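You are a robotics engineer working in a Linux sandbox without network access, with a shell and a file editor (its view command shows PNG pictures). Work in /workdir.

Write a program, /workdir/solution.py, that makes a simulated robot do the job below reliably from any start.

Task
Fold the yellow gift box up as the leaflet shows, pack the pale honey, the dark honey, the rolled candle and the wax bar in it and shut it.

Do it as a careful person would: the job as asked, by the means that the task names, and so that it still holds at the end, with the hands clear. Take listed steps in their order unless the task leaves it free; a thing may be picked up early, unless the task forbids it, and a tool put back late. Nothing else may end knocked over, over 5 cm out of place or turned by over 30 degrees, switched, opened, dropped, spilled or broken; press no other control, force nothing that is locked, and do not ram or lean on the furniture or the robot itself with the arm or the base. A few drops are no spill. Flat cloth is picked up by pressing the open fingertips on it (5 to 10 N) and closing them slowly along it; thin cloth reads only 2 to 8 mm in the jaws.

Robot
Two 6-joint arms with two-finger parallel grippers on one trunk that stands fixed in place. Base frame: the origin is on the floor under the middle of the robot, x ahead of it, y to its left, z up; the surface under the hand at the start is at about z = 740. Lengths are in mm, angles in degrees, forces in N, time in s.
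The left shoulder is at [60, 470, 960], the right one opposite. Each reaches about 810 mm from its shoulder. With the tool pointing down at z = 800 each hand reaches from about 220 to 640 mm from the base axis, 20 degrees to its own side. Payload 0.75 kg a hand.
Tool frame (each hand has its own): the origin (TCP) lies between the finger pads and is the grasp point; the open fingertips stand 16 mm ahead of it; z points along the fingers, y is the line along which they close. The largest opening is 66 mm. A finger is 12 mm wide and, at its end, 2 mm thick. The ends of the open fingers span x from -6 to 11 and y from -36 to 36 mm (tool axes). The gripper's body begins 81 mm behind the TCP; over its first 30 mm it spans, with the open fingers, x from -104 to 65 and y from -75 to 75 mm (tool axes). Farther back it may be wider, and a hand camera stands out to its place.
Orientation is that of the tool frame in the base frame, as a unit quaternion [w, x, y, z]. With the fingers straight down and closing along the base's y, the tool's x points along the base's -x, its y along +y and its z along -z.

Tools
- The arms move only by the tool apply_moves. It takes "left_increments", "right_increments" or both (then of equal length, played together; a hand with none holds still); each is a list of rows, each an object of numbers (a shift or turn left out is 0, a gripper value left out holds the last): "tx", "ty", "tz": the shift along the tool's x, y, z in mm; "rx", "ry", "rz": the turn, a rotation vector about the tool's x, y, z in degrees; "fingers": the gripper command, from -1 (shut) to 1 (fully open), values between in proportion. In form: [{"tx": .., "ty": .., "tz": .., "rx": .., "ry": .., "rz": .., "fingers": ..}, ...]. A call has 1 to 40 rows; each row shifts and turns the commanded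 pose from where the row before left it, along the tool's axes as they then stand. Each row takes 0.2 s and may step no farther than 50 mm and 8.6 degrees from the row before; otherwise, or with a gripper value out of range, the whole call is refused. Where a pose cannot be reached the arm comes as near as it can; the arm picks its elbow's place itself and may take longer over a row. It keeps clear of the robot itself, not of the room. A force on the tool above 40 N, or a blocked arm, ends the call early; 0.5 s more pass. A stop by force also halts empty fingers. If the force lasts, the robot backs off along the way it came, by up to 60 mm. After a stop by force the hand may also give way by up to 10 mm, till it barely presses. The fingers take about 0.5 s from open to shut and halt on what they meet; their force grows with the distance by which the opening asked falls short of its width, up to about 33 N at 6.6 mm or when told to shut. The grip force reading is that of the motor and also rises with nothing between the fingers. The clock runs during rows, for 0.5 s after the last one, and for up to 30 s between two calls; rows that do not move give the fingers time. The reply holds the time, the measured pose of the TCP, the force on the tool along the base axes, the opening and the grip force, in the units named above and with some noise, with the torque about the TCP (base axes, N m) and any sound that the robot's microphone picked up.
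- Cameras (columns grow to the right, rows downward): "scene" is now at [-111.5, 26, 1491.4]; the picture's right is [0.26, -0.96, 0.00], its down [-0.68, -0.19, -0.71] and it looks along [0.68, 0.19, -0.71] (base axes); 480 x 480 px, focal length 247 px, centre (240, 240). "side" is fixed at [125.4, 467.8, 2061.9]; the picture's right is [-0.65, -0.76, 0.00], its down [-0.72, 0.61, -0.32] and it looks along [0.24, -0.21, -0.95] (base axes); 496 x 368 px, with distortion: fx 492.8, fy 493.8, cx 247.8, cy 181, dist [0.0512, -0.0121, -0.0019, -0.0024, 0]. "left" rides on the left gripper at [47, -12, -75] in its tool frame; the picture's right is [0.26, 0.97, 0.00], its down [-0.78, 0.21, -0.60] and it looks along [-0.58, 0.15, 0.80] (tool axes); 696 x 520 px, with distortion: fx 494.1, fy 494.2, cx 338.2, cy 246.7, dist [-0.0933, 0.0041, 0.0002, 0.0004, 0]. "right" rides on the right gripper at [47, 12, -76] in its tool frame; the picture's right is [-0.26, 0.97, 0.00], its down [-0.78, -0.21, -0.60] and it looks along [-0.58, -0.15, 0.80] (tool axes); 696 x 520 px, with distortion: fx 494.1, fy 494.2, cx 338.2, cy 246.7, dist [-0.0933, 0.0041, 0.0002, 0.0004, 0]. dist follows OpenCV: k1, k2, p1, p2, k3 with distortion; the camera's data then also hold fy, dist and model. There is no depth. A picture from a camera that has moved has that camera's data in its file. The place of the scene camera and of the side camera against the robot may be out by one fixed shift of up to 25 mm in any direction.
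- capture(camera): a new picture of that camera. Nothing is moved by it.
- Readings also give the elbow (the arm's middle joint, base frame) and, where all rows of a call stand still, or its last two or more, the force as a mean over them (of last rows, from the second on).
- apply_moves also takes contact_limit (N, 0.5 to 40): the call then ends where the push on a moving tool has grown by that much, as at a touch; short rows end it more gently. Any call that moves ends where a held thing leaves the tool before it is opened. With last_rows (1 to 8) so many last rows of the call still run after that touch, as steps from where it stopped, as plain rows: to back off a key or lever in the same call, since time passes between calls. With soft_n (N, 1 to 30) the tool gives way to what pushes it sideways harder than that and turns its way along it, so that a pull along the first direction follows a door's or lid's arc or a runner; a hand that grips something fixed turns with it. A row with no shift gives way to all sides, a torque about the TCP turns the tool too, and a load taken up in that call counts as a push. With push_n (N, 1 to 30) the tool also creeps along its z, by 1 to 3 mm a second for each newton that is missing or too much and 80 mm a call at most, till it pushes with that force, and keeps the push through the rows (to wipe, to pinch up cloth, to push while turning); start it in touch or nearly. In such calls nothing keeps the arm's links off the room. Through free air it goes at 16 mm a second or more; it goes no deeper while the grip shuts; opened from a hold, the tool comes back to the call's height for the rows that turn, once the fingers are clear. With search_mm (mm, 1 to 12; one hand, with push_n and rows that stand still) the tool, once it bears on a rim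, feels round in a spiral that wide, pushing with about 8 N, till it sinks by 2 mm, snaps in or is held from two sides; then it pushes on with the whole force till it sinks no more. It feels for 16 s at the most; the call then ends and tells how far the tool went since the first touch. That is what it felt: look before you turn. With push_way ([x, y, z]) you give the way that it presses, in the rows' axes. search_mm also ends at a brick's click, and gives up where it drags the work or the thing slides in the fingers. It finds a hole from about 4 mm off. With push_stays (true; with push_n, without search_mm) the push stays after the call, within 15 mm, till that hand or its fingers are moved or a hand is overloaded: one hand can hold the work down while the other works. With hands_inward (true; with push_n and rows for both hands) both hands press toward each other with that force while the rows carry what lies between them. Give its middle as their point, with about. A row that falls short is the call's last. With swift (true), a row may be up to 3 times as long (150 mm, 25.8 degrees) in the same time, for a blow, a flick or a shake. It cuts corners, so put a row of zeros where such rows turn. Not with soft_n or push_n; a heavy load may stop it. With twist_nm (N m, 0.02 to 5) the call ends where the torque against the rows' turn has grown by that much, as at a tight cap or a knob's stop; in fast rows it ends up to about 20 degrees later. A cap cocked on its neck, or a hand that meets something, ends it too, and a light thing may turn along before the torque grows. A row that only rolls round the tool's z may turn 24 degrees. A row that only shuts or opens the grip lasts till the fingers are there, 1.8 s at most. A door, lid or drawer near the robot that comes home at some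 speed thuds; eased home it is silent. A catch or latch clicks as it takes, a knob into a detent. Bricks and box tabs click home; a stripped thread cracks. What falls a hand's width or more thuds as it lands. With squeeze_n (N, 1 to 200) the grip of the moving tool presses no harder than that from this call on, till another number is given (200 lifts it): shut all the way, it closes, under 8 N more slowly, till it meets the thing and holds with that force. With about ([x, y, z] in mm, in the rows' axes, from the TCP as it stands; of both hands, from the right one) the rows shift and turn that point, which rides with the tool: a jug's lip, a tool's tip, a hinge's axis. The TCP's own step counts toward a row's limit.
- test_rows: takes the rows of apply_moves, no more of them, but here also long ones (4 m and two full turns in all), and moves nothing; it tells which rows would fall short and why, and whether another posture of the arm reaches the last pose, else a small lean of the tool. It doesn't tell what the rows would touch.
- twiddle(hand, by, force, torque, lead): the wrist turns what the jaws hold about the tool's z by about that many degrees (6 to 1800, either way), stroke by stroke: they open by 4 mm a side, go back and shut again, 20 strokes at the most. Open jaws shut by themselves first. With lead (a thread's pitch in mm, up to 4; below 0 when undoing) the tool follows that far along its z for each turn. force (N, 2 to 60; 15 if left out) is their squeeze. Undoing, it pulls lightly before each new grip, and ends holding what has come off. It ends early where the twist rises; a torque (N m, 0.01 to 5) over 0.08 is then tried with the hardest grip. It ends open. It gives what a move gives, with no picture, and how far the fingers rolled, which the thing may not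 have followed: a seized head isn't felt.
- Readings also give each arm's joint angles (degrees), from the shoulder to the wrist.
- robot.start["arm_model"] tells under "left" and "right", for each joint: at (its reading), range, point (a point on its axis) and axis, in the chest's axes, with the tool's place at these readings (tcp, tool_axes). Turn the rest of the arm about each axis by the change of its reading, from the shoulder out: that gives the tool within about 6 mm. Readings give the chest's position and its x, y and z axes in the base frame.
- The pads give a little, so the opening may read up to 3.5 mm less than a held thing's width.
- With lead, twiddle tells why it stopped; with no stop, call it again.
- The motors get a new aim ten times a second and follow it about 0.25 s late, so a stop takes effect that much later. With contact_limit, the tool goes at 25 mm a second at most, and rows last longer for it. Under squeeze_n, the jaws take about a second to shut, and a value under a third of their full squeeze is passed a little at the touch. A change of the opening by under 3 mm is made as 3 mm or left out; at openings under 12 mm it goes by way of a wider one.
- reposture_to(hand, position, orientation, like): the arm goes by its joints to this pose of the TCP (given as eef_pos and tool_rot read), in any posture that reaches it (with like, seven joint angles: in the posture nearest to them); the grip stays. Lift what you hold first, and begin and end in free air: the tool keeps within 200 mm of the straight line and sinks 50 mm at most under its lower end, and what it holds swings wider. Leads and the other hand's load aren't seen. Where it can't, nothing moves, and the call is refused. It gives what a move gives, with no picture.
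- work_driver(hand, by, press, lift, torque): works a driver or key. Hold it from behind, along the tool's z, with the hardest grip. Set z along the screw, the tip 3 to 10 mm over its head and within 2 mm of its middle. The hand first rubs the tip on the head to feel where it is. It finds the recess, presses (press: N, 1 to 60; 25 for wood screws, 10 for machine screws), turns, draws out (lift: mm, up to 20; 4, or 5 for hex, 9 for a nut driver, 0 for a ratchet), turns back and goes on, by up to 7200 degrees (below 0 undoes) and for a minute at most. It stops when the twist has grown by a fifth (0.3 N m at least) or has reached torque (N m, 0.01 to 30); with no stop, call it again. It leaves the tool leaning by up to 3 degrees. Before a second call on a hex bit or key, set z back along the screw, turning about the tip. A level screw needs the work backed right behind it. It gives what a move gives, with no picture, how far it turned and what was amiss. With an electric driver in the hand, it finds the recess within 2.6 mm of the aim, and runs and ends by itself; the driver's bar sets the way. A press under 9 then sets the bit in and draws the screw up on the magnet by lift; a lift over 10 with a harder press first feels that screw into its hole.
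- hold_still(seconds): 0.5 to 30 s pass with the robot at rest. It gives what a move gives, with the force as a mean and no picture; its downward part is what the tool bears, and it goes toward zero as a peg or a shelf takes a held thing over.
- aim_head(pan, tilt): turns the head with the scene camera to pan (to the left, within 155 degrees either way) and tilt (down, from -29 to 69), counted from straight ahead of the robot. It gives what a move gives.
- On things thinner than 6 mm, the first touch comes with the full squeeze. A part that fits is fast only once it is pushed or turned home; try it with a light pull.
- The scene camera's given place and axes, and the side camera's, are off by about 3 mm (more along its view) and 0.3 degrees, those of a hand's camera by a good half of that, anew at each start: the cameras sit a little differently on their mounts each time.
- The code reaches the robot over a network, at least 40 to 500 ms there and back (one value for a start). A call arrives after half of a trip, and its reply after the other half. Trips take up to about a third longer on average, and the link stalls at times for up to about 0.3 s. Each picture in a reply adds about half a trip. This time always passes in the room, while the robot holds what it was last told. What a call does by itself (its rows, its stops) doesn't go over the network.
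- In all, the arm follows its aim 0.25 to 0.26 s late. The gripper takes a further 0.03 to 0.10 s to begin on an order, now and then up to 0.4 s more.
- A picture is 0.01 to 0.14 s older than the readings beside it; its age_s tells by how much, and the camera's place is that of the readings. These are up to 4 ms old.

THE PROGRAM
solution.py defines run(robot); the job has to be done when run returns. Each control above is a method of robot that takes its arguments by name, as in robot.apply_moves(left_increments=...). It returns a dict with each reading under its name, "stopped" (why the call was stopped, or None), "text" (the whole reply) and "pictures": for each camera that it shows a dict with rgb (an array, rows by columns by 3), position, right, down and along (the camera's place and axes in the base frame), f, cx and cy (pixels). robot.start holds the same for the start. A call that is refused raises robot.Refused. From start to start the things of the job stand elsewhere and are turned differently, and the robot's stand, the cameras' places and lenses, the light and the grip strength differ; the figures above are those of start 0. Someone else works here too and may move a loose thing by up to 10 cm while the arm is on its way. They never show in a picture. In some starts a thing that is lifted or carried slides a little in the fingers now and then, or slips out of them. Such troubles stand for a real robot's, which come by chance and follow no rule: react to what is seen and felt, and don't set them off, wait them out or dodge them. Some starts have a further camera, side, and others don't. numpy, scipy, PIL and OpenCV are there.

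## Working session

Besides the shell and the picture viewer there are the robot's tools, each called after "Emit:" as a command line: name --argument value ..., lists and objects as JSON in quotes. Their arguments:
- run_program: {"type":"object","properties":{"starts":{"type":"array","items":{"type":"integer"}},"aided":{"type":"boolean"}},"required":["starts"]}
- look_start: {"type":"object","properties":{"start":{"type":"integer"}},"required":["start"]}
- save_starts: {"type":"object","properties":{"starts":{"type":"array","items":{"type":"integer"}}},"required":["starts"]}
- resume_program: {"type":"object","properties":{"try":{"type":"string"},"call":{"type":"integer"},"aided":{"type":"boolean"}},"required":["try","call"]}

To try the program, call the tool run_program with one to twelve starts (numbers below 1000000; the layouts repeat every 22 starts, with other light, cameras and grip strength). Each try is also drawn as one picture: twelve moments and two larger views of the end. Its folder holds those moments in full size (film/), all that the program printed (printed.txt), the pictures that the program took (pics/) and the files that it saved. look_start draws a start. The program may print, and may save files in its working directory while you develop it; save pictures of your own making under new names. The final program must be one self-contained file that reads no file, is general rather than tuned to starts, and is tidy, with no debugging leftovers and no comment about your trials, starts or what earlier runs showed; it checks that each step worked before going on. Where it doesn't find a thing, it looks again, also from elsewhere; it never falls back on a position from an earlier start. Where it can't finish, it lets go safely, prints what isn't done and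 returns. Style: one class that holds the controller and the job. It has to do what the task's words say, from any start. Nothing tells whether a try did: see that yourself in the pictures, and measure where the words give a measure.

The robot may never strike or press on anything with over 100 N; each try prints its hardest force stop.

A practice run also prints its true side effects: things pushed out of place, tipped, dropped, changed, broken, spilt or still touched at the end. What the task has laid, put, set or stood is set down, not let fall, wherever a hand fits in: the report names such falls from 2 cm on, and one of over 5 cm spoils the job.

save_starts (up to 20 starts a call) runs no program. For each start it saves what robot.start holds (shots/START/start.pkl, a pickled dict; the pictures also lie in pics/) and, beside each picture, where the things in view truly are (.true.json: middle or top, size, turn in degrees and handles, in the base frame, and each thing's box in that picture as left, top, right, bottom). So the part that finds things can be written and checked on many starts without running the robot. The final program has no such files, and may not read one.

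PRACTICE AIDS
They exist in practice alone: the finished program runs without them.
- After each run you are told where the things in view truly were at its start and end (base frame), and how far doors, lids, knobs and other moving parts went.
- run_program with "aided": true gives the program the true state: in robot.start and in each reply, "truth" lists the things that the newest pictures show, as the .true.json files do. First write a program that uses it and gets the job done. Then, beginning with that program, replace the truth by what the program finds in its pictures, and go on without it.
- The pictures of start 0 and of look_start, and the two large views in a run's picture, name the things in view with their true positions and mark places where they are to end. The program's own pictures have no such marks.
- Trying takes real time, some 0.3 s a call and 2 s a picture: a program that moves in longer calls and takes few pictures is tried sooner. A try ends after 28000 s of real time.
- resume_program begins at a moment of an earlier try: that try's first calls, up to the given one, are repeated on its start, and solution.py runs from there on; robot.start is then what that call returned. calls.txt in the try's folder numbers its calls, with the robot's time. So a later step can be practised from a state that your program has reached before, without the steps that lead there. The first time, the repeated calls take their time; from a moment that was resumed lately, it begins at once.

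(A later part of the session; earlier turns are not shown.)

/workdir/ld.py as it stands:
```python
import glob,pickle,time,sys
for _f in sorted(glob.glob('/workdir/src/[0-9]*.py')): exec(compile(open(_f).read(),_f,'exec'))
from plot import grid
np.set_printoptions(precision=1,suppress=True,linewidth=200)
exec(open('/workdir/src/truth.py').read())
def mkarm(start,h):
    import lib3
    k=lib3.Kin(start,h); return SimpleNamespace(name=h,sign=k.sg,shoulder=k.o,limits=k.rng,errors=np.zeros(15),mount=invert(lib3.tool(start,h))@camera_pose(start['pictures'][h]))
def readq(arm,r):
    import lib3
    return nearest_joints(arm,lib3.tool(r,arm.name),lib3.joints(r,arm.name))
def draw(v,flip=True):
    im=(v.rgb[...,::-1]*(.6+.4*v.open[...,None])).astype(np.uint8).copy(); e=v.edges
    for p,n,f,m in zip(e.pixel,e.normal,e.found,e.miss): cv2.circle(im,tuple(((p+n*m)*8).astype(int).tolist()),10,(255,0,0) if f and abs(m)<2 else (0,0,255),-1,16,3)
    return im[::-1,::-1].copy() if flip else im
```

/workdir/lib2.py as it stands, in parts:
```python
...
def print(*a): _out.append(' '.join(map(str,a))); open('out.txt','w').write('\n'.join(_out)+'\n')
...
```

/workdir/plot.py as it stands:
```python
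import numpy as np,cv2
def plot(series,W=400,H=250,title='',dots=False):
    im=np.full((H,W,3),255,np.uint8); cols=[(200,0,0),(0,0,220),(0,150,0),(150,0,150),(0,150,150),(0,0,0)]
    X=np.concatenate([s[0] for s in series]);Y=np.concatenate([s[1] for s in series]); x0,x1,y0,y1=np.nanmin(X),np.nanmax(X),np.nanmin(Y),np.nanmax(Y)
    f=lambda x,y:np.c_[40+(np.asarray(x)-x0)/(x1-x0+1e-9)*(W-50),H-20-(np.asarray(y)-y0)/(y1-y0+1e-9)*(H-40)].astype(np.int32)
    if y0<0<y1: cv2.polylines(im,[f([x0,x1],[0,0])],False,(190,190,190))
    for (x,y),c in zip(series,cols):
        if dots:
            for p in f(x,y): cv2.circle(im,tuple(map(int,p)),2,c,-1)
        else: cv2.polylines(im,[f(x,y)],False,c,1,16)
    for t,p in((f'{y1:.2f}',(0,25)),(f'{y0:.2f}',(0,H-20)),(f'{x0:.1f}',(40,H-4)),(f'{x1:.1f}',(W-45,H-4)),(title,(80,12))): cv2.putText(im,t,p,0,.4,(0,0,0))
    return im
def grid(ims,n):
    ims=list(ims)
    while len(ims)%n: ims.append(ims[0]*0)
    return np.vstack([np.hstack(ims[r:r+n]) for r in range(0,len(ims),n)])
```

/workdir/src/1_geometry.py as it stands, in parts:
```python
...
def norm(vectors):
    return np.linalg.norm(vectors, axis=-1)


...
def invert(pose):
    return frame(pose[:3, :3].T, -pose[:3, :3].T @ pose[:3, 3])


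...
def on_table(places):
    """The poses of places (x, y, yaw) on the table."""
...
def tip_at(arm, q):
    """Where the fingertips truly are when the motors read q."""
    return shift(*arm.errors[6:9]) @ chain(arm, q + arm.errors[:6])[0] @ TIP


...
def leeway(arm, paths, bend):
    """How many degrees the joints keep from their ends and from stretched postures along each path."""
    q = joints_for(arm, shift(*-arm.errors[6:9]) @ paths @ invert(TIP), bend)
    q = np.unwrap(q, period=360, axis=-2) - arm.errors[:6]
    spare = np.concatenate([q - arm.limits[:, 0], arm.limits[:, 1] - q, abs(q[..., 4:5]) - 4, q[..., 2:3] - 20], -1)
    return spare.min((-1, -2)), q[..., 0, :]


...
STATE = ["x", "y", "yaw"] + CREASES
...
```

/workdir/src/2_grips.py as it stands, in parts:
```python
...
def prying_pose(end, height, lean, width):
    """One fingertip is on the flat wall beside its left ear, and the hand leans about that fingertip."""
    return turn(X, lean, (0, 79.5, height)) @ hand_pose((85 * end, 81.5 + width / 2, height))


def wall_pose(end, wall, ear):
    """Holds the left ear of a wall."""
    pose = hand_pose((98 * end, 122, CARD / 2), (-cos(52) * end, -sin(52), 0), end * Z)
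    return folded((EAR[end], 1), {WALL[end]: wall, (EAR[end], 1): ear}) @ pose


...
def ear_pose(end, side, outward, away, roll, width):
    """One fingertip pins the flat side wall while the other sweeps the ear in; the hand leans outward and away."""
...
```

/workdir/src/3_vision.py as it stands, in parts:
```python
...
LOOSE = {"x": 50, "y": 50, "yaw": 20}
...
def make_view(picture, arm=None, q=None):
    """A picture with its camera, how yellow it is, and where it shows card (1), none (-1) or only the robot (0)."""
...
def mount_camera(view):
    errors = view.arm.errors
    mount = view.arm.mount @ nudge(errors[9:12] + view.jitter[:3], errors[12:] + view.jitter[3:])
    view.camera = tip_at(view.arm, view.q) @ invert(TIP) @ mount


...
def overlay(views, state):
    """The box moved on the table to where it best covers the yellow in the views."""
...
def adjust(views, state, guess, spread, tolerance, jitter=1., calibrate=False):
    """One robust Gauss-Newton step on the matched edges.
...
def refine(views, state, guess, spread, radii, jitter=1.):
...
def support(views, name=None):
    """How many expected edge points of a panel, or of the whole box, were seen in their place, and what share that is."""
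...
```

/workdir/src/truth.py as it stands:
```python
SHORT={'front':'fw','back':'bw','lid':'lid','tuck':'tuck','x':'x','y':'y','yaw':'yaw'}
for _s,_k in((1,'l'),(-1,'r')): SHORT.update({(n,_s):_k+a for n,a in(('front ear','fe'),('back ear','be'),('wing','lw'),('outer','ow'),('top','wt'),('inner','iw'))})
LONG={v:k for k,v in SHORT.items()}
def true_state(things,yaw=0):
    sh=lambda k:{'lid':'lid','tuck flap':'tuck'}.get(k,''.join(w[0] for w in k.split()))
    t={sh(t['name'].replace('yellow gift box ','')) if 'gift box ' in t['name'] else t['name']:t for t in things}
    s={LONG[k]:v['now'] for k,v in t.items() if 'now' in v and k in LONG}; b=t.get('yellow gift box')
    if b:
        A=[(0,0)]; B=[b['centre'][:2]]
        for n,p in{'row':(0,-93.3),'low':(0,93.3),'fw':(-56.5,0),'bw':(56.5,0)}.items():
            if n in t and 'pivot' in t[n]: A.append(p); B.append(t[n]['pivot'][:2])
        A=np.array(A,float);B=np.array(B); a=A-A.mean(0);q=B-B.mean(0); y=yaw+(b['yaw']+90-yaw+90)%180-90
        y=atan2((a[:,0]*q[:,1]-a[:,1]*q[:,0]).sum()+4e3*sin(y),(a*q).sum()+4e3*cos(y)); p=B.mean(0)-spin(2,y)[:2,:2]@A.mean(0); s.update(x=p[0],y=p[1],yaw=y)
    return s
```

Emit:
run_program --starts '[1,6,7,11,12,15]' --aided true

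```text
start 1: the program ran to its end; ended at 64 s after 41 calls; force stops 0; side effects: none; picture: runs/097_start1/film.png
truly, at the start (base frame, mm): yellow gift box middle [454.0, 288.0, 741.0], turned -70.0 degrees; pale honey middle [541.0, -100.0, 767.0], turned 132.0 degrees; yellow gift box inside top [457.0, 289.0, 743.0], turned -70.0 degrees; dark honey middle [487.0, -41.0, 767.0], turned 132.0 degrees; rolled candle middle [615.0, -33.0, 765.0], turned 132.0 degrees; wax bar middle [561.0, 27.0, 758.0], turned -138.0 degrees; honey gift fittings board middle [551.0, -37.0, 744.0], turned 132.0 degrees; yellow gift box front wall middle [371.0, 258.0, 741.0], turned to 0.0 degrees (shut 90.0, open 0.0); yellow gift box left front ear middle [333.0, 366.0, 741.0], turned to -0.0 degrees (shut 90.0, open 0.0); yellow gift box right front ear middle [411.0, 150.0, 741.0], turned to -0.0 degrees (shut 90.0, open 0.0); yellow gift box right inner wall middle [519.0, 105.0, 741.0], turned to 0.0 degrees (shut 90.0, open 0.0); yellow gift box left outer wall middle [411.0, 405.0, 741.0], turned to -0.0 degrees (shut 90.0, open 0.0); yellow gift box right outer wall middle [496.0, 170.0, 741.0], turned to -0.0 degrees (shut 90.0, open 0.0); yellow gift box right wall top middle [508.0, 137.0, 741.0], turned to 0.0 degrees (shut 90.0, open 0.0); yellow gift box left wall top middle [399.0, 438.0, 741.0], turned to 0.0 degrees (shut 90.0, open 0.0); yellow gift box back wall middle [536.0, 318.0, 741.0], turned to -0.0 degrees (shut 90.0, open 0.0)
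truly, at the end (base frame, mm): yellow gift box middle [454.0, 288.0, 741.0], turned -70.0 degrees; pale honey middle [541.0, -100.0, 767.0], turned 132.0 degrees; yellow gift box inside top [457.0, 289.0, 743.0], turned -70.0 degrees; dark honey middle [487.0, -41.0, 767.0], turned 132.0 degrees; rolled candle middle [615.0, -33.0, 765.0], turned 132.0 degrees; wax bar middle [561.0, 27.0, 758.0], turned -138.0 degrees; yellow gift box left inner wall middle [388.0, 470.0, 741.0], turned to 0.0 degrees (shut 90.0, open 0.0); yellow gift box left wall top middle [399.0, 438.0, 741.0], turned to 0.0 degrees (shut 90.0, open 0.0); yellow gift box left outer wall middle [411.0, 405.0, 741.0], turned to -0.0 degrees (shut 90.0, open 0.0); yellow gift box left back ear middle [496.0, 425.0, 741.0], turned to 0.0 degrees (shut 90.0, open 0.0); yellow gift box left front ear middle [333.0, 366.0, 741.0], turned to -0.0 degrees (shut 90.0, open 0.0); yellow gift box left lid wing middle [582.0, 446.0, 741.0], turned to 0.0 degrees (shut 90.0, open 0.0); yellow gift box back wall middle [536.0, 318.0, 741.0], turned to -0.0 degrees (shut 90.0, open 0.0); yellow gift box front wall middle [371.0, 258.0, 741.0], turned to 0.0 degrees (shut 90.0, open 0.0); yellow gift box lid middle [618.0, 347.0, 741.0], turned to -0.0 degrees (shut 90.0, open 0.0)
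truly, parts that move: yellow gift box front wall turns from 90 (shut) to 0 (open) degrees: 0 at the start, 0 to 0 on the way, 0 at the end; yellow gift box left front ear turns from 90 (shut) to 0 (open) degrees: -0 at the start, -0 to -0 on the way, -0 at the end; yellow gift box right front ear turns from 90 (shut) to 0 (open) degrees: -0 at the start, -0 to -0 on the way, -0 at the end; yellow gift box right inner wall turns from 90 (shut) to 0 (open) degrees: 0 at the start, 0 to 0 on the way, 0 at the end; yellow gift box left outer wall turns from 90 (shut) to 0 (open) degrees: -0 at the start, -0 to -0 on the way, -0 at the end; yellow gift box right outer wall turns from 90 (shut) to 0 (open) degrees: -0 at the start, -0 to -0 on the way, -0 at the end; yellow gift box right wall top turns from 90 (shut) to 0 (open) degrees: 0 at the start, 0 to 0 on the way, 0 at the end; yellow gift box left wall top turns from 90 (shut) to 0 (open) degrees: 0 at the start, 0 to 0 on the way, 0 at the end

start 6: the program ran to its end; ended at 64 s after 41 calls; force stops 0; side effects: none; picture: runs/097_start6/film.png
truly, at the start (base frame, mm): yellow gift box middle [331.0, 348.0, 741.0], turned -90.0 degrees; pale honey middle [558.0, -2.0, 767.0], turned -149.0 degrees; yellow gift box inside top [335.0, 348.0, 743.0], turned -90.0 degrees; dark honey middle [490.0, -44.0, 767.0], turned -149.0 degrees; rolled candle middle [506.0, 83.0, 765.0], turned -149.0 degrees; wax bar middle [438.0, 41.0, 758.0], turned -59.0 degrees; yellow gift box back wall middle [420.0, 348.0, 741.0], turned to -0.0 degrees (shut 90.0, open 0.0); yellow gift box left back ear middle [418.0, 463.0, 741.0], turned to 0.0 degrees (shut 90.0, open 0.0); yellow gift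 box left outer wall middle [332.0, 473.0, 741.0], turned to -0.0 degrees (shut 90.0, open 0.0); yellow gift box lid middle [506.0, 348.0, 741.0], turned to -0.0 degrees (shut 90.0, open 0.0); yellow gift box left lid wing middle [506.0, 453.0, 741.0], turned to 0.0 degrees (shut 90.0, open 0.0); yellow gift box left wall top middle [332.0, 508.0, 741.0], turned to 0.0 degrees (shut 90.0, open 0.0); yellow gift box left inner wall middle [332.0, 542.0, 741.0], turned to 0.0 degrees (shut 90.0, open 0.0); yellow gift box right back ear middle [418.0, 233.0, 741.0], turned to 0.0 degrees (shut 90.0, open 0.0); yellow gift box front wall middle [244.0, 348.0, 741.0], turned to 0.0 degrees (shut 90.0, open 0.0); yellow gift box left front ear middle [245.0, 463.0, 741.0], turned to -0.0 degrees (shut 90.0, open 0.0)
truly, at the end (base frame, mm): yellow gift box middle [331.0, 348.0, 741.0], turned -90.0 degrees; pale honey middle [558.0, -2.0, 767.0], turned -149.0 degrees; yellow gift box inside top [335.0, 348.0, 743.0], turned -90.0 degrees; dark honey middle [490.0, -44.0, 767.0], turned -149.0 degrees; rolled candle middle [506.0, 83.0, 765.0], turned -149.0 degrees; wax bar middle [438.0, 41.0, 758.0], turned -59.0 degrees; yellow gift box left wall top middle [332.0, 508.0, 741.0], turned to 0.0 degrees (shut 90.0, open 0.0); yellow gift box left outer wall middle [332.0, 473.0, 741.0], turned to -0.0 degrees (shut 90.0, open 0.0); yellow gift box left inner wall middle [332.0, 542.0, 741.0], turned to 0.0 degrees (shut 90.0, open 0.0); yellow gift box left back ear middle [418.0, 463.0, 741.0], turned to 0.0 degrees (shut 90.0, open 0.0); yellow gift box left front ear middle [245.0, 463.0, 741.0], turned to -0.0 degrees (shut 90.0, open 0.0); yellow gift box left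 lid wing middle [506.0, 453.0, 741.0], turned to 0.0 degrees (shut 90.0, open 0.0); yellow gift box back wall middle [420.0, 348.0, 741.0], turned to -0.0 degrees (shut 90.0, open 0.0); yellow gift box front wall middle [244.0, 348.0, 741.0], turned to 0.0 degrees (shut 90.0, open 0.0); yellow gift box lid middle [506.0, 348.0, 741.0], turned to -0.0 degrees (shut 90.0, open 0.0); honey gift leaflet middle [713.0, 488.0, 873.0], turned -79.0 degrees
truly, parts that move: yellow gift box back wall turns from 90 (shut) to 0 (open) degrees: -0 at the start, -0 to -0 on the way, -0 at the end; yellow gift box left back ear turns from 90 (shut) to 0 (open) degrees: 0 at the start, 0 to 0 on the way, 0 at the end; yellow gift box left outer wall turns from 90 (shut) to 0 (open) degrees: -0 at the start, -0 to -0 on the way, -0 at the end; yellow gift box lid turns from 90 (shut) to 0 (open) degrees: -0 at the start, -0 to -0 on the way, -0 at the end; yellow gift box left lid wing turns from 90 (shut) to 0 (open) degrees: 0 at the start, 0 to 0 on the way, 0 at the end; yellow gift box left wall top turns from 90 (shut) to 0 (open) degrees: 0 at the start, 0 to 0 on the way, 0 at the end; yellow gift box left inner wall turns from 90 (shut) to 0 (open) degrees: 0 at the start, 0 to 0 on the way, 0 at the end; yellow gift box right back ear turns from 90 (shut) to 0 (open) degrees: 0 at the start, 0 to 0 on the way, 0 at the end

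start 7: the program ran to its end; ended at 65 s after 41 calls; force stops 0; side effects: none; picture: runs/097_start7/film.png
truly, at the start (base frame, mm): yellow gift box middle [424.0, 284.0, 741.0], turned -112.0 degrees; pale honey middle [380.0, -136.0, 767.0], turned 44.0 degrees; yellow gift box inside top [428.0, 283.0, 743.0], turned -112.0 degrees; dark honey middle [437.0, -80.0, 767.0], turned 44.0 degrees; rolled candle middle [449.0, -208.0, 765.0], turned 44.0 degrees; wax bar middle [507.0, -152.0, 758.0], turned 134.0 degrees; yellow gift box right wall top middle [365.0, 136.0, 741.0], turned to 0.0 degrees (shut 90.0, open 0.0); yellow gift box right inner wall middle [352.0, 104.0, 741.0], turned to 0.0 degrees (shut 90.0, open 0.0); yellow gift box right outer wall middle [378.0, 168.0, 741.0], turned to -0.0 degrees (shut 90.0, open 0.0); yellow gift box right front ear middle [301.0, 209.0, 741.0], turned to -0.0 degrees (shut 90.0, open 0.0); honey gift fittings board middle [443.0, -144.0, 744.0], turned 44.0 degrees; yellow gift box right back ear middle [462.0, 145.0, 741.0], turned to 0.0 degrees (shut 90.0, open 0.0); yellow gift box front wall middle [343.0, 317.0, 741.0], turned to 0.0 degrees (shut 90.0, open 0.0); yellow gift box back wall middle [506.0, 251.0, 741.0], turned to -0.0 degrees (shut 90.0, open 0.0); yellow gift box right lid wing middle [547.0, 121.0, 741.0], turned to 0.0 degrees (shut 90.0, open 0.0); yellow gift box lid middle [586.0, 219.0, 741.0], turned to -0.0 degrees (shut 90.0, open 0.0)
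truly, at the end (base frame, mm): yellow gift box middle [424.0, 284.0, 741.0], turned -112.0 degrees; pale honey middle [380.0, -136.0, 767.0], turned 44.0 degrees; yellow gift box inside top [428.0, 283.0, 743.0], turned -112.0 degrees; dark honey middle [437.0, -80.0, 767.0], turned 44.0 degrees; rolled candle middle [449.0, -208.0, 765.0], turned 44.0 degrees; wax bar middle [507.0, -152.0, 758.0], turned 134.0 degrees; yellow gift box left front ear middle [386.0, 423.0, 741.0], turned to -0.0 degrees (shut 90.0, open 0.0); yellow gift box left inner wall middle [496.0, 464.0, 741.0], turned to 0.0 degrees (shut 90.0, open 0.0); yellow gift box left wall top middle [484.0, 432.0, 741.0], turned to 0.0 degrees (shut 90.0, open 0.0); yellow gift box left outer wall middle [471.0, 400.0, 741.0], turned to -0.0 degrees (shut 90.0, open 0.0); yellow gift box front wall middle [343.0, 317.0, 741.0], turned to 0.0 degrees (shut 90.0, open 0.0); yellow gift box left back ear middle [547.0, 359.0, 741.0], turned to 0.0 degrees (shut 90.0, open 0.0); honey gift fittings board middle [443.0, -144.0, 744.0], turned 44.0 degrees; yellow gift box back wall middle [506.0, 251.0, 741.0], turned to -0.0 degrees (shut 90.0, open 0.0); yellow gift box right front ear middle [301.0, 209.0, 741.0], turned to -0.0 degrees (shut 90.0, open 0.0)
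truly, parts that move: yellow gift box right wall top turns from 90 (shut) to 0 (open) degrees: 0 at the start, 0 to 0 on the way, 0 at the end; yellow gift box right inner wall turns from 90 (shut) to 0 (open) degrees: 0 at the start, 0 to 0 on the way, 0 at the end; yellow gift box right outer wall turns from 90 (shut) to 0 (open) degrees: -0 at the start, -0 to -0 on the way, -0 at the end; yellow gift box right front ear turns from 90 (shut) to 0 (open) degrees: -0 at the start, -0 to -0 on the way, -0 at the end; yellow gift box right back ear turns from 90 (shut) to 0 (open) degrees: 0 at the start, 0 to 0 on the way, 0 at the end; yellow gift box front wall turns from 90 (shut) to 0 (open) degrees: 0 at the start, 0 to 0 on the way, 0 at the end; yellow gift box back wall turns from 90 (shut) to 0 (open) degrees: -0 at the start, -0 to -0 on the way, -0 at the end; yellow gift box right lid wing turns from 90 (shut) to 0 (open) degrees: 0 at the start, 0 to 0 on the way, 0 at the end

start 11: the program ran to its end; ended at 74 s after 41 calls; force stops 0; side effects: none; picture: runs/097_start11/film.png
truly, at the start (base frame, mm): yellow gift box middle [353.0, 105.0, 741.0], turned -113.0 degrees; pale honey middle [261.0, -206.0, 767.0], turned 21.0 degrees; yellow gift box inside top [357.0, 103.0, 743.0], turned -113.0 degrees; dark honey middle [335.0, -177.0, 767.0], turned 21.0 degrees; rolled candle middle [297.0, -299.0, 765.0], turned 21.0 degrees; wax bar middle [372.0, -270.0, 758.0], turned 111.0 degrees; yellow gift box right outer wall middle [305.0, -10.0, 741.0], turned to -0.0 degrees (shut 90.0, open 0.0); yellow gift box back wall middle [434.0, 71.0, 741.0], turned to -0.0 degrees (shut 90.0, open 0.0); yellow gift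 box right back ear middle [389.0, -34.0, 741.0], turned to 0.0 degrees (shut 90.0, open 0.0); yellow gift box front wall middle [272.0, 139.0, 741.0], turned to 0.0 degrees (shut 90.0, open 0.0); yellow gift box right wall top middle [292.0, -43.0, 741.0], turned to 0.0 degrees (shut 90.0, open 0.0); yellow gift box right front ear middle [229.0, 32.0, 741.0], turned to -0.0 degrees (shut 90.0, open 0.0); yellow gift box right inner wall middle [278.0, -74.0, 741.0], turned to 0.0 degrees (shut 90.0, open 0.0); honey gift fittings board middle [316.0, -238.0, 744.0], turned 21.0 degrees; yellow gift box lid middle [514.0, 38.0, 741.0], turned to -0.0 degrees (shut 90.0, open 0.0); yellow gift box right lid wing middle [474.0, -59.0, 741.0], turned to 0.0 degrees (shut 90.0, open 0.0)
truly, at the end (base frame, mm): yellow gift box middle [353.0, 105.0, 741.0], turned -113.0 degrees; pale honey middle [261.0, -206.0, 767.0], turned 21.0 degrees; yellow gift box inside top [357.0, 103.0, 743.0], turned -113.0 degrees; dark honey middle [335.0, -177.0, 767.0], turned 21.0 degrees; rolled candle middle [297.0, -299.0, 765.0], turned 21.0 degrees; wax bar middle [372.0, -270.0, 758.0], turned 111.0 degrees; honey gift fittings board middle [316.0, -238.0, 744.0], turned 21.0 degrees; yellow gift box left inner wall middle [428.0, 284.0, 741.0], turned to 0.0 degrees (shut 90.0, open 0.0); yellow gift box left wall top middle [415.0, 253.0, 741.0], turned to 0.0 degrees (shut 90.0, open 0.0); yellow gift box left front ear middle [317.0, 244.0, 741.0], turned to -0.0 degrees (shut 90.0, open 0.0); yellow gift box left outer wall middle [401.0, 220.0, 741.0], turned to -0.0 degrees (shut 90.0, open 0.0)
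truly, parts that move: yellow gift box right outer wall turns from 90 (shut) to 0 (open) degrees: -0 at the start, -0 to -0 on the way, -0 at the end; yellow gift box back wall turns from 90 (shut) to 0 (open) degrees: -0 at the start, -0 to -0 on the way, -0 at the end; yellow gift box right back ear turns from 90 (shut) to 0 (open) degrees: 0 at the start, 0 to 0 on the way, 0 at the end; yellow gift box front wall turns from 90 (shut) to 0 (open) degrees: 0 at the start, 0 to 0 on the way, 0 at the end; yellow gift box right wall top turns from 90 (shut) to 0 (open) degrees: 0 at the start, 0 to 0 on the way, 0 at the end; yellow gift box right front ear turns from 90 (shut) to 0 (open) degrees: -0 at the start, -0 to -0 on the way, -0 at the end; yellow gift box right inner wall turns from 90 (shut) to 0 (open) degrees: 0 at the start, 0 to 0 on the way, 0 at the end; yellow gift box lid turns from 90 (shut) to 0 (open) degrees: -0 at the start, -0 to -0 on the way, -0 at the end

start 12: the program ran to its end; ended at 69 s after 41 calls; force stops 0; side effects: none; picture: runs/097_start12/film.png
truly, at the start (base frame, mm): yellow gift box middle [378.0, 288.0, 741.0], turned -119.0 degrees; pale honey middle [481.0, -50.0, 767.0], turned -45.0 degrees; yellow gift box inside top [381.0, 286.0, 743.0], turned -119.0 degrees; dark honey middle [538.0, -107.0, 767.0], turned -45.0 degrees; rolled candle middle [410.0, -120.0, 765.0], turned -45.0 degrees; wax bar middle [466.0, -177.0, 758.0], turned 45.0 degrees; yellow gift box right wall top middle [300.0, 149.0, 741.0], turned to 0.0 degrees (shut 90.0, open 0.0); yellow gift box right outer wall middle [317.0, 179.0, 741.0], turned to -0.0 degrees (shut 90.0, open 0.0); yellow gift box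 right inner wall middle [284.0, 119.0, 741.0], turned to 0.0 degrees (shut 90.0, open 0.0); yellow gift box right back ear middle [398.0, 146.0, 741.0], turned to 0.0 degrees (shut 90.0, open 0.0); yellow gift box right front ear middle [246.0, 230.0, 741.0], turned to -0.0 degrees (shut 90.0, open 0.0); yellow gift box back wall middle [455.0, 246.0, 741.0], turned to -0.0 degrees (shut 90.0, open 0.0); yellow gift box right lid wing middle [479.0, 111.0, 741.0], turned to 0.0 degrees (shut 90.0, open 0.0); yellow gift box front wall middle [301.0, 331.0, 741.0], turned to 0.0 degrees (shut 90.0, open 0.0); yellow gift box lid middle [530.0, 204.0, 741.0], turned to -0.0 degrees (shut 90.0, open 0.0); yellow gift box left outer wall middle [438.0, 398.0, 741.0], turned to -0.0 degrees (shut 90.0, open 0.0)
truly, at the end (base frame, mm): yellow gift box middle [378.0, 288.0, 741.0], turned -119.0 degrees; pale honey middle [481.0, -50.0, 767.0], turned -45.0 degrees; yellow gift box inside top [381.0, 286.0, 743.0], turned -119.0 degrees; dark honey middle [538.0, -107.0, 767.0], turned -45.0 degrees; rolled candle middle [410.0, -120.0, 765.0], turned -45.0 degrees; wax bar middle [466.0, -177.0, 758.0], turned 45.0 degrees; yellow gift box left front ear middle [358.0, 431.0, 741.0], turned to -0.0 degrees (shut 90.0, open 0.0); yellow gift box left inner wall middle [472.0, 458.0, 741.0], turned to 0.0 degrees (shut 90.0, open 0.0); yellow gift box left wall top middle [455.0, 428.0, 741.0], turned to 0.0 degrees (shut 90.0, open 0.0); yellow gift box left outer wall middle [438.0, 398.0, 741.0], turned to -0.0 degrees (shut 90.0, open 0.0); yellow gift box front wall middle [301.0, 331.0, 741.0], turned to 0.0 degrees (shut 90.0, open 0.0); yellow gift box left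 back ear middle [509.0, 347.0, 741.0], turned to 0.0 degrees (shut 90.0, open 0.0); yellow gift box back wall middle [455.0, 246.0, 741.0], turned to -0.0 degrees (shut 90.0, open 0.0); yellow gift box left lid wing middle [582.0, 296.0, 741.0], turned to 0.0 degrees (shut 90.0, open 0.0); yellow gift box right front ear middle [246.0, 230.0, 741.0], turned to -0.0 degrees (shut 90.0, open 0.0)
truly, parts that move: yellow gift box right wall top turns from 90 (shut) to 0 (open) degrees: 0 at the start, 0 to 0 on the way, 0 at the end; yellow gift box right outer wall turns from 90 (shut) to 0 (open) degrees: -0 at the start, -0 to -0 on the way, -0 at the end; yellow gift box right inner wall turns from 90 (shut) to 0 (open) degrees: 0 at the start, 0 to 0 on the way, 0 at the end; yellow gift box right back ear turns from 90 (shut) to 0 (open) degrees: 0 at the start, 0 to 0 on the way, 0 at the end; yellow gift box right front ear turns from 90 (shut) to 0 (open) degrees: -0 at the start, -0 to -0 on the way, -0 at the end; yellow gift box back wall turns from 90 (shut) to 0 (open) degrees: -0 at the start, -0 to -0 on the way, -0 at the end; yellow gift box right lid wing turns from 90 (shut) to 0 (open) degrees: 0 at the start, 0 to 0 on the way, 0 at the end; yellow gift box front wall turns from 90 (shut) to 0 (open) degrees: 0 at the start, 0 to 0 on the way, 0 at the end

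start 15: the program ran to its end; ended at 69 s after 41 calls; force stops 0; side effects: none; picture: runs/097_start15/film.png
truly, at the start (base frame, mm): yellow gift box middle [251.0, 295.0, 741.0], turned -94.0 degrees; pale honey middle [392.0, -135.0, 767.0], turned 67.0 degrees; yellow gift box inside top [255.0, 295.0, 743.0], turned -94.0 degrees; dark honey middle [423.0, -61.0, 767.0], turned 67.0 degrees; rolled candle middle [484.0, -173.0, 765.0], turned 67.0 degrees; wax bar middle [515.0, -100.0, 758.0], turned 157.0 degrees; yellow gift box lid middle [425.0, 284.0, 741.0], turned to -0.0 degrees (shut 90.0, open 0.0); yellow gift box left lid wing middle [432.0, 389.0, 741.0], turned to 0.0 degrees (shut 90.0, open 0.0); yellow gift box back wall middle [339.0, 289.0, 741.0], turned to -0.0 degrees (shut 90.0, open 0.0); yellow gift box tuck flap middle [507.0, 278.0, 741.0], turned to -0.0 degrees (shut 90.0, open 0.0); yellow gift box left back ear middle [345.0, 404.0, 741.0], turned to 0.0 degrees (shut 90.0, open 0.0); honey gift leaflet middle [656.0, 288.0, 873.0], turned -75.0 degrees; yellow gift box right lid wing middle [418.0, 179.0, 741.0], turned to 0.0 degrees (shut 90.0, open 0.0); yellow gift box right back ear middle [330.0, 175.0, 741.0], turned to 0.0 degrees (shut 90.0, open 0.0); yellow gift box left outer wall middle [259.0, 420.0, 741.0], turned to -0.0 degrees (shut 90.0, open 0.0); yellow gift box left wall top middle [261.0, 455.0, 741.0], turned to 0.0 degrees (shut 90.0, open 0.0)
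truly, at the end (base frame, mm): yellow gift box middle [251.0, 295.0, 741.0], turned -94.0 degrees; pale honey middle [392.0, -135.0, 767.0], turned 67.0 degrees; yellow gift box inside top [255.0, 295.0, 743.0], turned -94.0 degrees; dark honey middle [423.0, -61.0, 767.0], turned 67.0 degrees; rolled candle middle [484.0, -173.0, 765.0], turned 67.0 degrees; wax bar middle [515.0, -100.0, 758.0], turned 157.0 degrees; yellow gift box left inner wall middle [264.0, 489.0, 741.0], turned to 0.0 degrees (shut 90.0, open 0.0); yellow gift box left back ear middle [345.0, 404.0, 741.0], turned to 0.0 degrees (shut 90.0, open 0.0); yellow gift box left wall top middle [261.0, 455.0, 741.0], turned to 0.0 degrees (shut 90.0, open 0.0); yellow gift box left outer wall middle [259.0, 420.0, 741.0], turned to -0.0 degrees (shut 90.0, open 0.0); yellow gift box left lid wing middle [432.0, 389.0, 741.0], turned to 0.0 degrees (shut 90.0, open 0.0); yellow gift box left front ear middle [172.0, 415.0, 741.0], turned to -0.0 degrees (shut 90.0, open 0.0); yellow gift box back wall middle [339.0, 289.0, 741.0], turned to -0.0 degrees (shut 90.0, open 0.0); yellow gift box lid middle [425.0, 284.0, 741.0], turned to -0.0 degrees (shut 90.0, open 0.0); yellow gift box tuck flap middle [507.0, 278.0, 741.0], turned to -0.0 degrees (shut 90.0, open 0.0); yellow gift box front wall middle [163.0, 301.0, 741.0], turned to 0.0 degrees (shut 90.0, open 0.0)
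truly, parts that move: yellow gift box lid turns from 90 (shut) to 0 (open) degrees: -0 at the start, -0 to -0 on the way, -0 at the end; yellow gift box left lid wing turns from 90 (shut) to 0 (open) degrees: 0 at the start, 0 to 0 on the way, 0 at the end; yellow gift box back wall turns from 90 (shut) to 0 (open) degrees: -0 at the start, -0 to -0 on the way, -0 at the end; yellow gift box tuck flap turns from 90 (shut) to 0 (open) degrees: -0 at the start, -0 to -0 on the way, -0 at the end; yellow gift box left back ear turns from 90 (shut) to 0 (open) degrees: 0 at the start, 0 to 0 on the way, 0 at the end; yellow gift box right lid wing turns from 90 (shut) to 0 (open) degrees: 0 at the start, 0 to 0 on the way, 0 at the end; yellow gift box right back ear turns from 90 (shut) to 0 (open) degrees: 0 at the start, 0 to 0 on the way, 0 at the end; yellow gift box left outer wall turns from 90 (shut) to 0 (open) degrees: -0 at the start, -0 to -0 on the way, -0 at the end
```

```bash
cd /workdir; for d in $(ls -d runs/* | tail -6); do echo $d; cat $d/out.txt | sed 's/  */ /g'; done; ls $d | tr '\n' ' '
```

```text
runs/097_start1
L 7 [-0. -0.2 0.1 1.4 2.4 0.5 0. -0. 0.3 1.7 -0.8 -0.2 -0.2 0.1 0. ] [-8.9 -4.3 -0.2]
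R 3 [ 1.1 -0.1 -0.2 -2.7 0.6 3.2 -6.8 -3.3 -1.3 1.9 -0.2 -0.8 -0.2 0.2 0.1]
#41 end t=64
real 58.300390005111694 111.62108731269836
runs/097_start11
L 7 [ 0. -0.2 0. -1.2 -2.6 -2.8 -0. -0. -1.5 1.2 1.6 2.8 0.1 0.4 0.3] [11.6 2.3 0.6]
R 3 [-0.2 1.1 -1.3 0.1 -0.6 -3. 5.1 -0.4 2. 2.4 0.4 -1. 0.1 -0.1 -0.2]
#41 end t=74
real 66.64013981819153 104.23310828208923
runs/097_start12
L 7 [ 0. -0.1 -0.1 0.7 0.7 -0. -0. -0. -0. -1.2 0.2 -0.4 -0.1 0.2 0.1] [-2. -2.6 -0.4]
R 3 [-0.8 -1. 0.8 2.3 0. 3.6 -4.6 -3. -0.3 0.9 1.3 -0. -0.2 0.1 0.1]
#41 end t=69
real 63.89471220970154 101.37662100791931
runs/097_start15
L 4 [ 0. 0.1 -0.6 2.1 -1. -1.3 -0. 0. 0.2 -0.2 0.9 0.5 -0.1 0. 0. ] [ 4.3 -3.2 -0.5]
R 2 [ 0.4 -0.2 0.4 -0.8 -1.3 -0.9 -2.4 -1.8 -0.3 -0.3 1.2 0.3 -0.1 0.1 0.1]
#41 end t=69
real 64.15533828735352 99.87104821205139
runs/097_start6
L 7 [ 0. -0.1 -0. -3.6 -0.8 -3.8 0. -0. -0.2 -1.2 -1.2 -3.9 -0. 0.1 0.1] [5.8 7.5 1. ]
R 3 [ 0.2 -0.2 0.1 0.3 -0.9 1.4 8.6 5.9 0.4 1.6 0.9 1.6 -0. -0.2 -0.2]
#41 end t=64
real 62.47510480880737 100.20957040786743
runs/097_start7
L 7 [-0. 0.1 -0.6 0.4 -1.9 2.1 -0. 0. -1.8 0.9 0.2 0.8 0. -0.1 -0.1] [ 9.4 -1.8 -0.1]
R 3 [-0.4 0.7 -1. -0.2 1.2 0.8 5. 0.4 0.7 0.5 0.2 0.3 0. -0.1 -0.1]
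#41 end t=65
real 60.12793755531311 115.47414636611938
calls.txt film film.png out.txt pic0007.pkl pic0009.pkl pic0011.pkl pic0013.pkl pic0015.pkl pic0017.pkl pic0019.pkl pic0021.pkl pic0023.pkl pic0025.pkl pic0026.pkl pic0028.pkl pic0030.pkl pic0032.pkl pic0034.pkl pic0036.pkl pic0038.pkl pic0040.pkl pics printed.txt solution.py states.pkl 
```

```bash
cd /workdir && cat > keep <<'E'
for d in /workdir/runs/$1_*; do t=/workdir/data/$(basename $d); mkdir -p $t; cp -n $d/*.pkl $d/out.txt $t/; done
E
chmod +x keep; ./keep 097; cat >> ld.py <<'E'
def load(d):
    L=[pickle.load(open(f,'rb')) for f in sorted(glob.glob(d+'/pic*.pkl'))]
    for l in L: l['pic']['rgb']=cv2.imdecode(l['pic']['rgb'],1)
    return L
def vw(l,arm=None): return make_view(l['pic']) if l['cam'] in('scene','side') else make_view(l['pic'],arm or l['arm'],l['q'])
E
cat > u4.py <<'E'
from ld import *
ims=[]; im2=[]
for d in sorted(glob.glob('data/097_*')):
    L=load(d); arm=L[0]['arm']; state=L[0]['state']; V=[]; inf=[]
    for l in [l for l in L if l['cam']=='left'][:10]:
        v=vw(l,arm); r=overlay([v],state); refine([v],r,r,LOOSE,(24,14,8,5,3,3),jitter=20); n,f=support([v]); inf.append(f'{n}/{f:.2f}')
        if '15' in d[-2:] or d.endswith('7'): ims.append(cv2.resize(draw(v),(280,210),interpolation=cv2.INTER_AREA))
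        if n>60 and f>.7:
            v.jitter[:]=0; mount_camera(v); V.append(v)
            for t in(60,20,6,2,1,1): state=adjust(V,state,state,LOOSE,t,.5,True)
        if len(inf)==7: e7=arm.errors.copy(); s7=state
    print(d,*inf); print('  ',arm.errors); E=[]
    for v in V:
        v.jitter[:]=0; mount_camera(v); c0=v.camera; refine([v],state,state,{},(4,3,3),jitter=20); tip=tip_at(arm,v.q); E.append(np.r_[(v.camera@invert(c0)@tip-tip)[:3,3],norm(v.jitter[3:])])
    E=np.array(E); print('  tip err',' '.join(str(e) for e in E).replace('  ',' '))
    a7=SimpleNamespace(**{**arm.__dict__,'errors':e7}); B=lambda s:on_table([s[k] for k in STATE[:3]]); D=[]
    for G,b in((ear_pose(1,1,46,0,12,27),-1),(wall_pose(1,0,48),1),(prying_pose(-1,3,0,60),1)):
        q=leeway(arm,(B(state)@G)[None],b)[1]; D.append((invert(B(s7))@tip_at(a7,q)-G)[:3,3])
    print('  7 vs 10',*D)
    im2+=[cv2.resize(L[i]['pic']['rgb'][::-1,::-1,::-1][130:,60:580],(260,195),interpolation=cv2.INTER_AREA) for i in(11,-2,-1)]
cv2.imwrite('v/a.png',grid(ims,5)); cv2.imwrite('v/b.png',grid(im2,6))
E
python3 u4.py
```

```text
data/097_start1 191/1.00 189/1.00 134/0.96 98/1.00 123/0.99 185/1.00 143/1.00 131/0.92 157/0.93 68/0.97
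   [ 0.  -0.2  0.1  1.4  2.4  0.6 -0.   0.  -0.3  1.9 -0.6 -0.9 -0.2  0.  -0. ]
  tip err [-1.  0. -0.3 0.2] [ 0.6 -0.  0.  0.1] [0.3 0. 0.1 0.2] [-0.9 -1.6 -0.5 0.6] [ 0.4 -0.1 -0.2 0.1] [-0.1 0.2 -0.2 0.1] [-0.3 -0.3 0.3 0.1] [-0.  0.5 -0.1 0.3] [ 0.3 0.2 -0.1 0.1] [-1.4 -0.3 -0.5 0.3]
  7 vs 10 [-0.1  0.2  0.6] [-0.2  0.3  0.6] [-0.1 -0.1  0.6]
data/097_start11 196/0.99 190/0.99 130/0.98 98/0.99 128/0.99 143/0.99 153/1.00 124/0.96 146/0.97 65/0.94
   [ 0.  -0.2  0.  -1.2 -2.6 -2.8 -0.   0.  -1.8  1.2  1.7  2.4  0.1  0.4  0.3]
  tip err [-1.2 -0.5 1.1 0.1] [ 0.4 -0.3 -0.1 0.1] [0.1 0. 0.3 0.1] [-1.1 -1. -0.  0.4] [ 0.1 -0.1 -0.6 0.2] [ 0.2 -0.4 0.4 0.1] [-0.2 -0.4 0.1 0.1] [-0. -0.1 -0.2 0.2] [ 0.2 0.2 -0.4 0.1] [-1.3 -0.3 -0.4 0.3]
  7 vs 10 [0.1 0.1 0.4] [-44.4  -0.4   4.9] [ 0.  -0.   0.4]
data/097_start12 219/1.00 145/0.99 164/1.00 97/0.97 187/1.00 134/1.00 145/0.99 90/0.96 125/0.93 66/0.97
   [ 0.  -0.1 -0.1  0.7  0.7  0.1 -0.  -0.  -0.1 -1.3  0.1 -0.6 -0.1  0.2  0.1]
  tip err [-0.9 -0.  0.3 0.1] [-0.7 -0.4 -0.6 0.2] [ 0.3 0.5 -0.  0.4] [-0.6 -0.3 -0.1 0.3] [-0.1 -0.5 0.2 0.5] [ 1. -1.  0.  0.2] [-0.5 0.3 0.  0.1] [ 0.2 -0.1 -0.5 0.3] [0.1 0.1 0.2 0.2] [-1.3 -0. -0.5 0.3]
  7 vs 10 [-0.1  0.1  0.2] [-28.7 -10.5   3.5] [-0.2 -0.1  0.2]
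data/097_start15 167/0.94 164/0.87 117/0.97 105/0.99 94/0.66 53/0.35 15/0.11 126/0.97 157/0.91 68/0.97
   [ 0.   0.1 -0.5  2.1 -1.  -1.4 -0.   0.  -0.6 -0.4  1.1 -0.5 -0.2  0.   0. ]
  tip err [-0.8 0.2 0.3 0.2] [0.2 0.2 0.4 0.1] [ 0.2 0.2 -0.2 0.2] [-0.7 -0.9 -0.5 0.4] [ 0.2 0. -0.4 0.1] [0.4 0.1 0.2 0.2] [-0.9 0.2 -0.6 0.3]
  7 vs 10 [0.3 0.5 0.8] [0.1 0.1 1.1] [ 0.3 -0.   1. ]
data/097_start6 208/1.00 176/0.99 161/0.98 91/0.99 153/0.98 146/1.00 151/0.99 121/0.97 116/0.97 67/0.96
   [ 0.  -0.1 -0.1 -3.6 -0.8 -3.8 -0.  -0.  -0.3 -1.2 -1.2 -4.1 -0.   0.1  0.1]
  tip err [-0.6 -0.9 0.1 0.2] [-0.3 -0.5 -0.5 0.1] [0.2 0.1 0.3 0.1] [-0.4 -1.5 -0.1 0.4] [-0.2 -0.2 -0.7 0.3] [ 1. -0.6 0.5 0.2] [ 0.2 -0.8 -0.5 0.2] [-0.  0.1 0.5 0.1] [0.4 0.4 0.3 0.2] [-1.5 -1. -0.3 0.5]
  7 vs 10 [-0.2 -0.2  0.3] [-0.  -0.1  0.2] [-0.  -0.1  0.2]
data/097_start7 240/1.00 156/0.99 184/1.00 100/0.99 177/1.00 124/1.00 144/0.99 91/0.97 98/0.91 65/0.97
   [-0.   0.1 -0.5  0.4 -2.   2.2 -0.   0.  -1.7  0.8  0.1  0.6  0.  -0.1 -0.1]
  tip err [-0.6 0.7 0.3 0.1] [ 0.7 -0.2 -0.2 0. ] [ 0.2 0.3 -0.2 0.2] [-0.8 0.4 0.2 0.3] [ 0.3 -0.3 0.3 0.1] [-0.1 -0.6 0.2 0. ] [-0.5 0.9 -0.4 0.3] [ 0.4 -0.1 -0.9 0.1] [ 0.  0.1 -0.2 0.2] [-0.5 -0.2 -0.2 0.2]
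  7 vs 10 [0.1 0.4 0. ] [-66.4 -19.5   6.9] [-0.   0.1  0.1]
```

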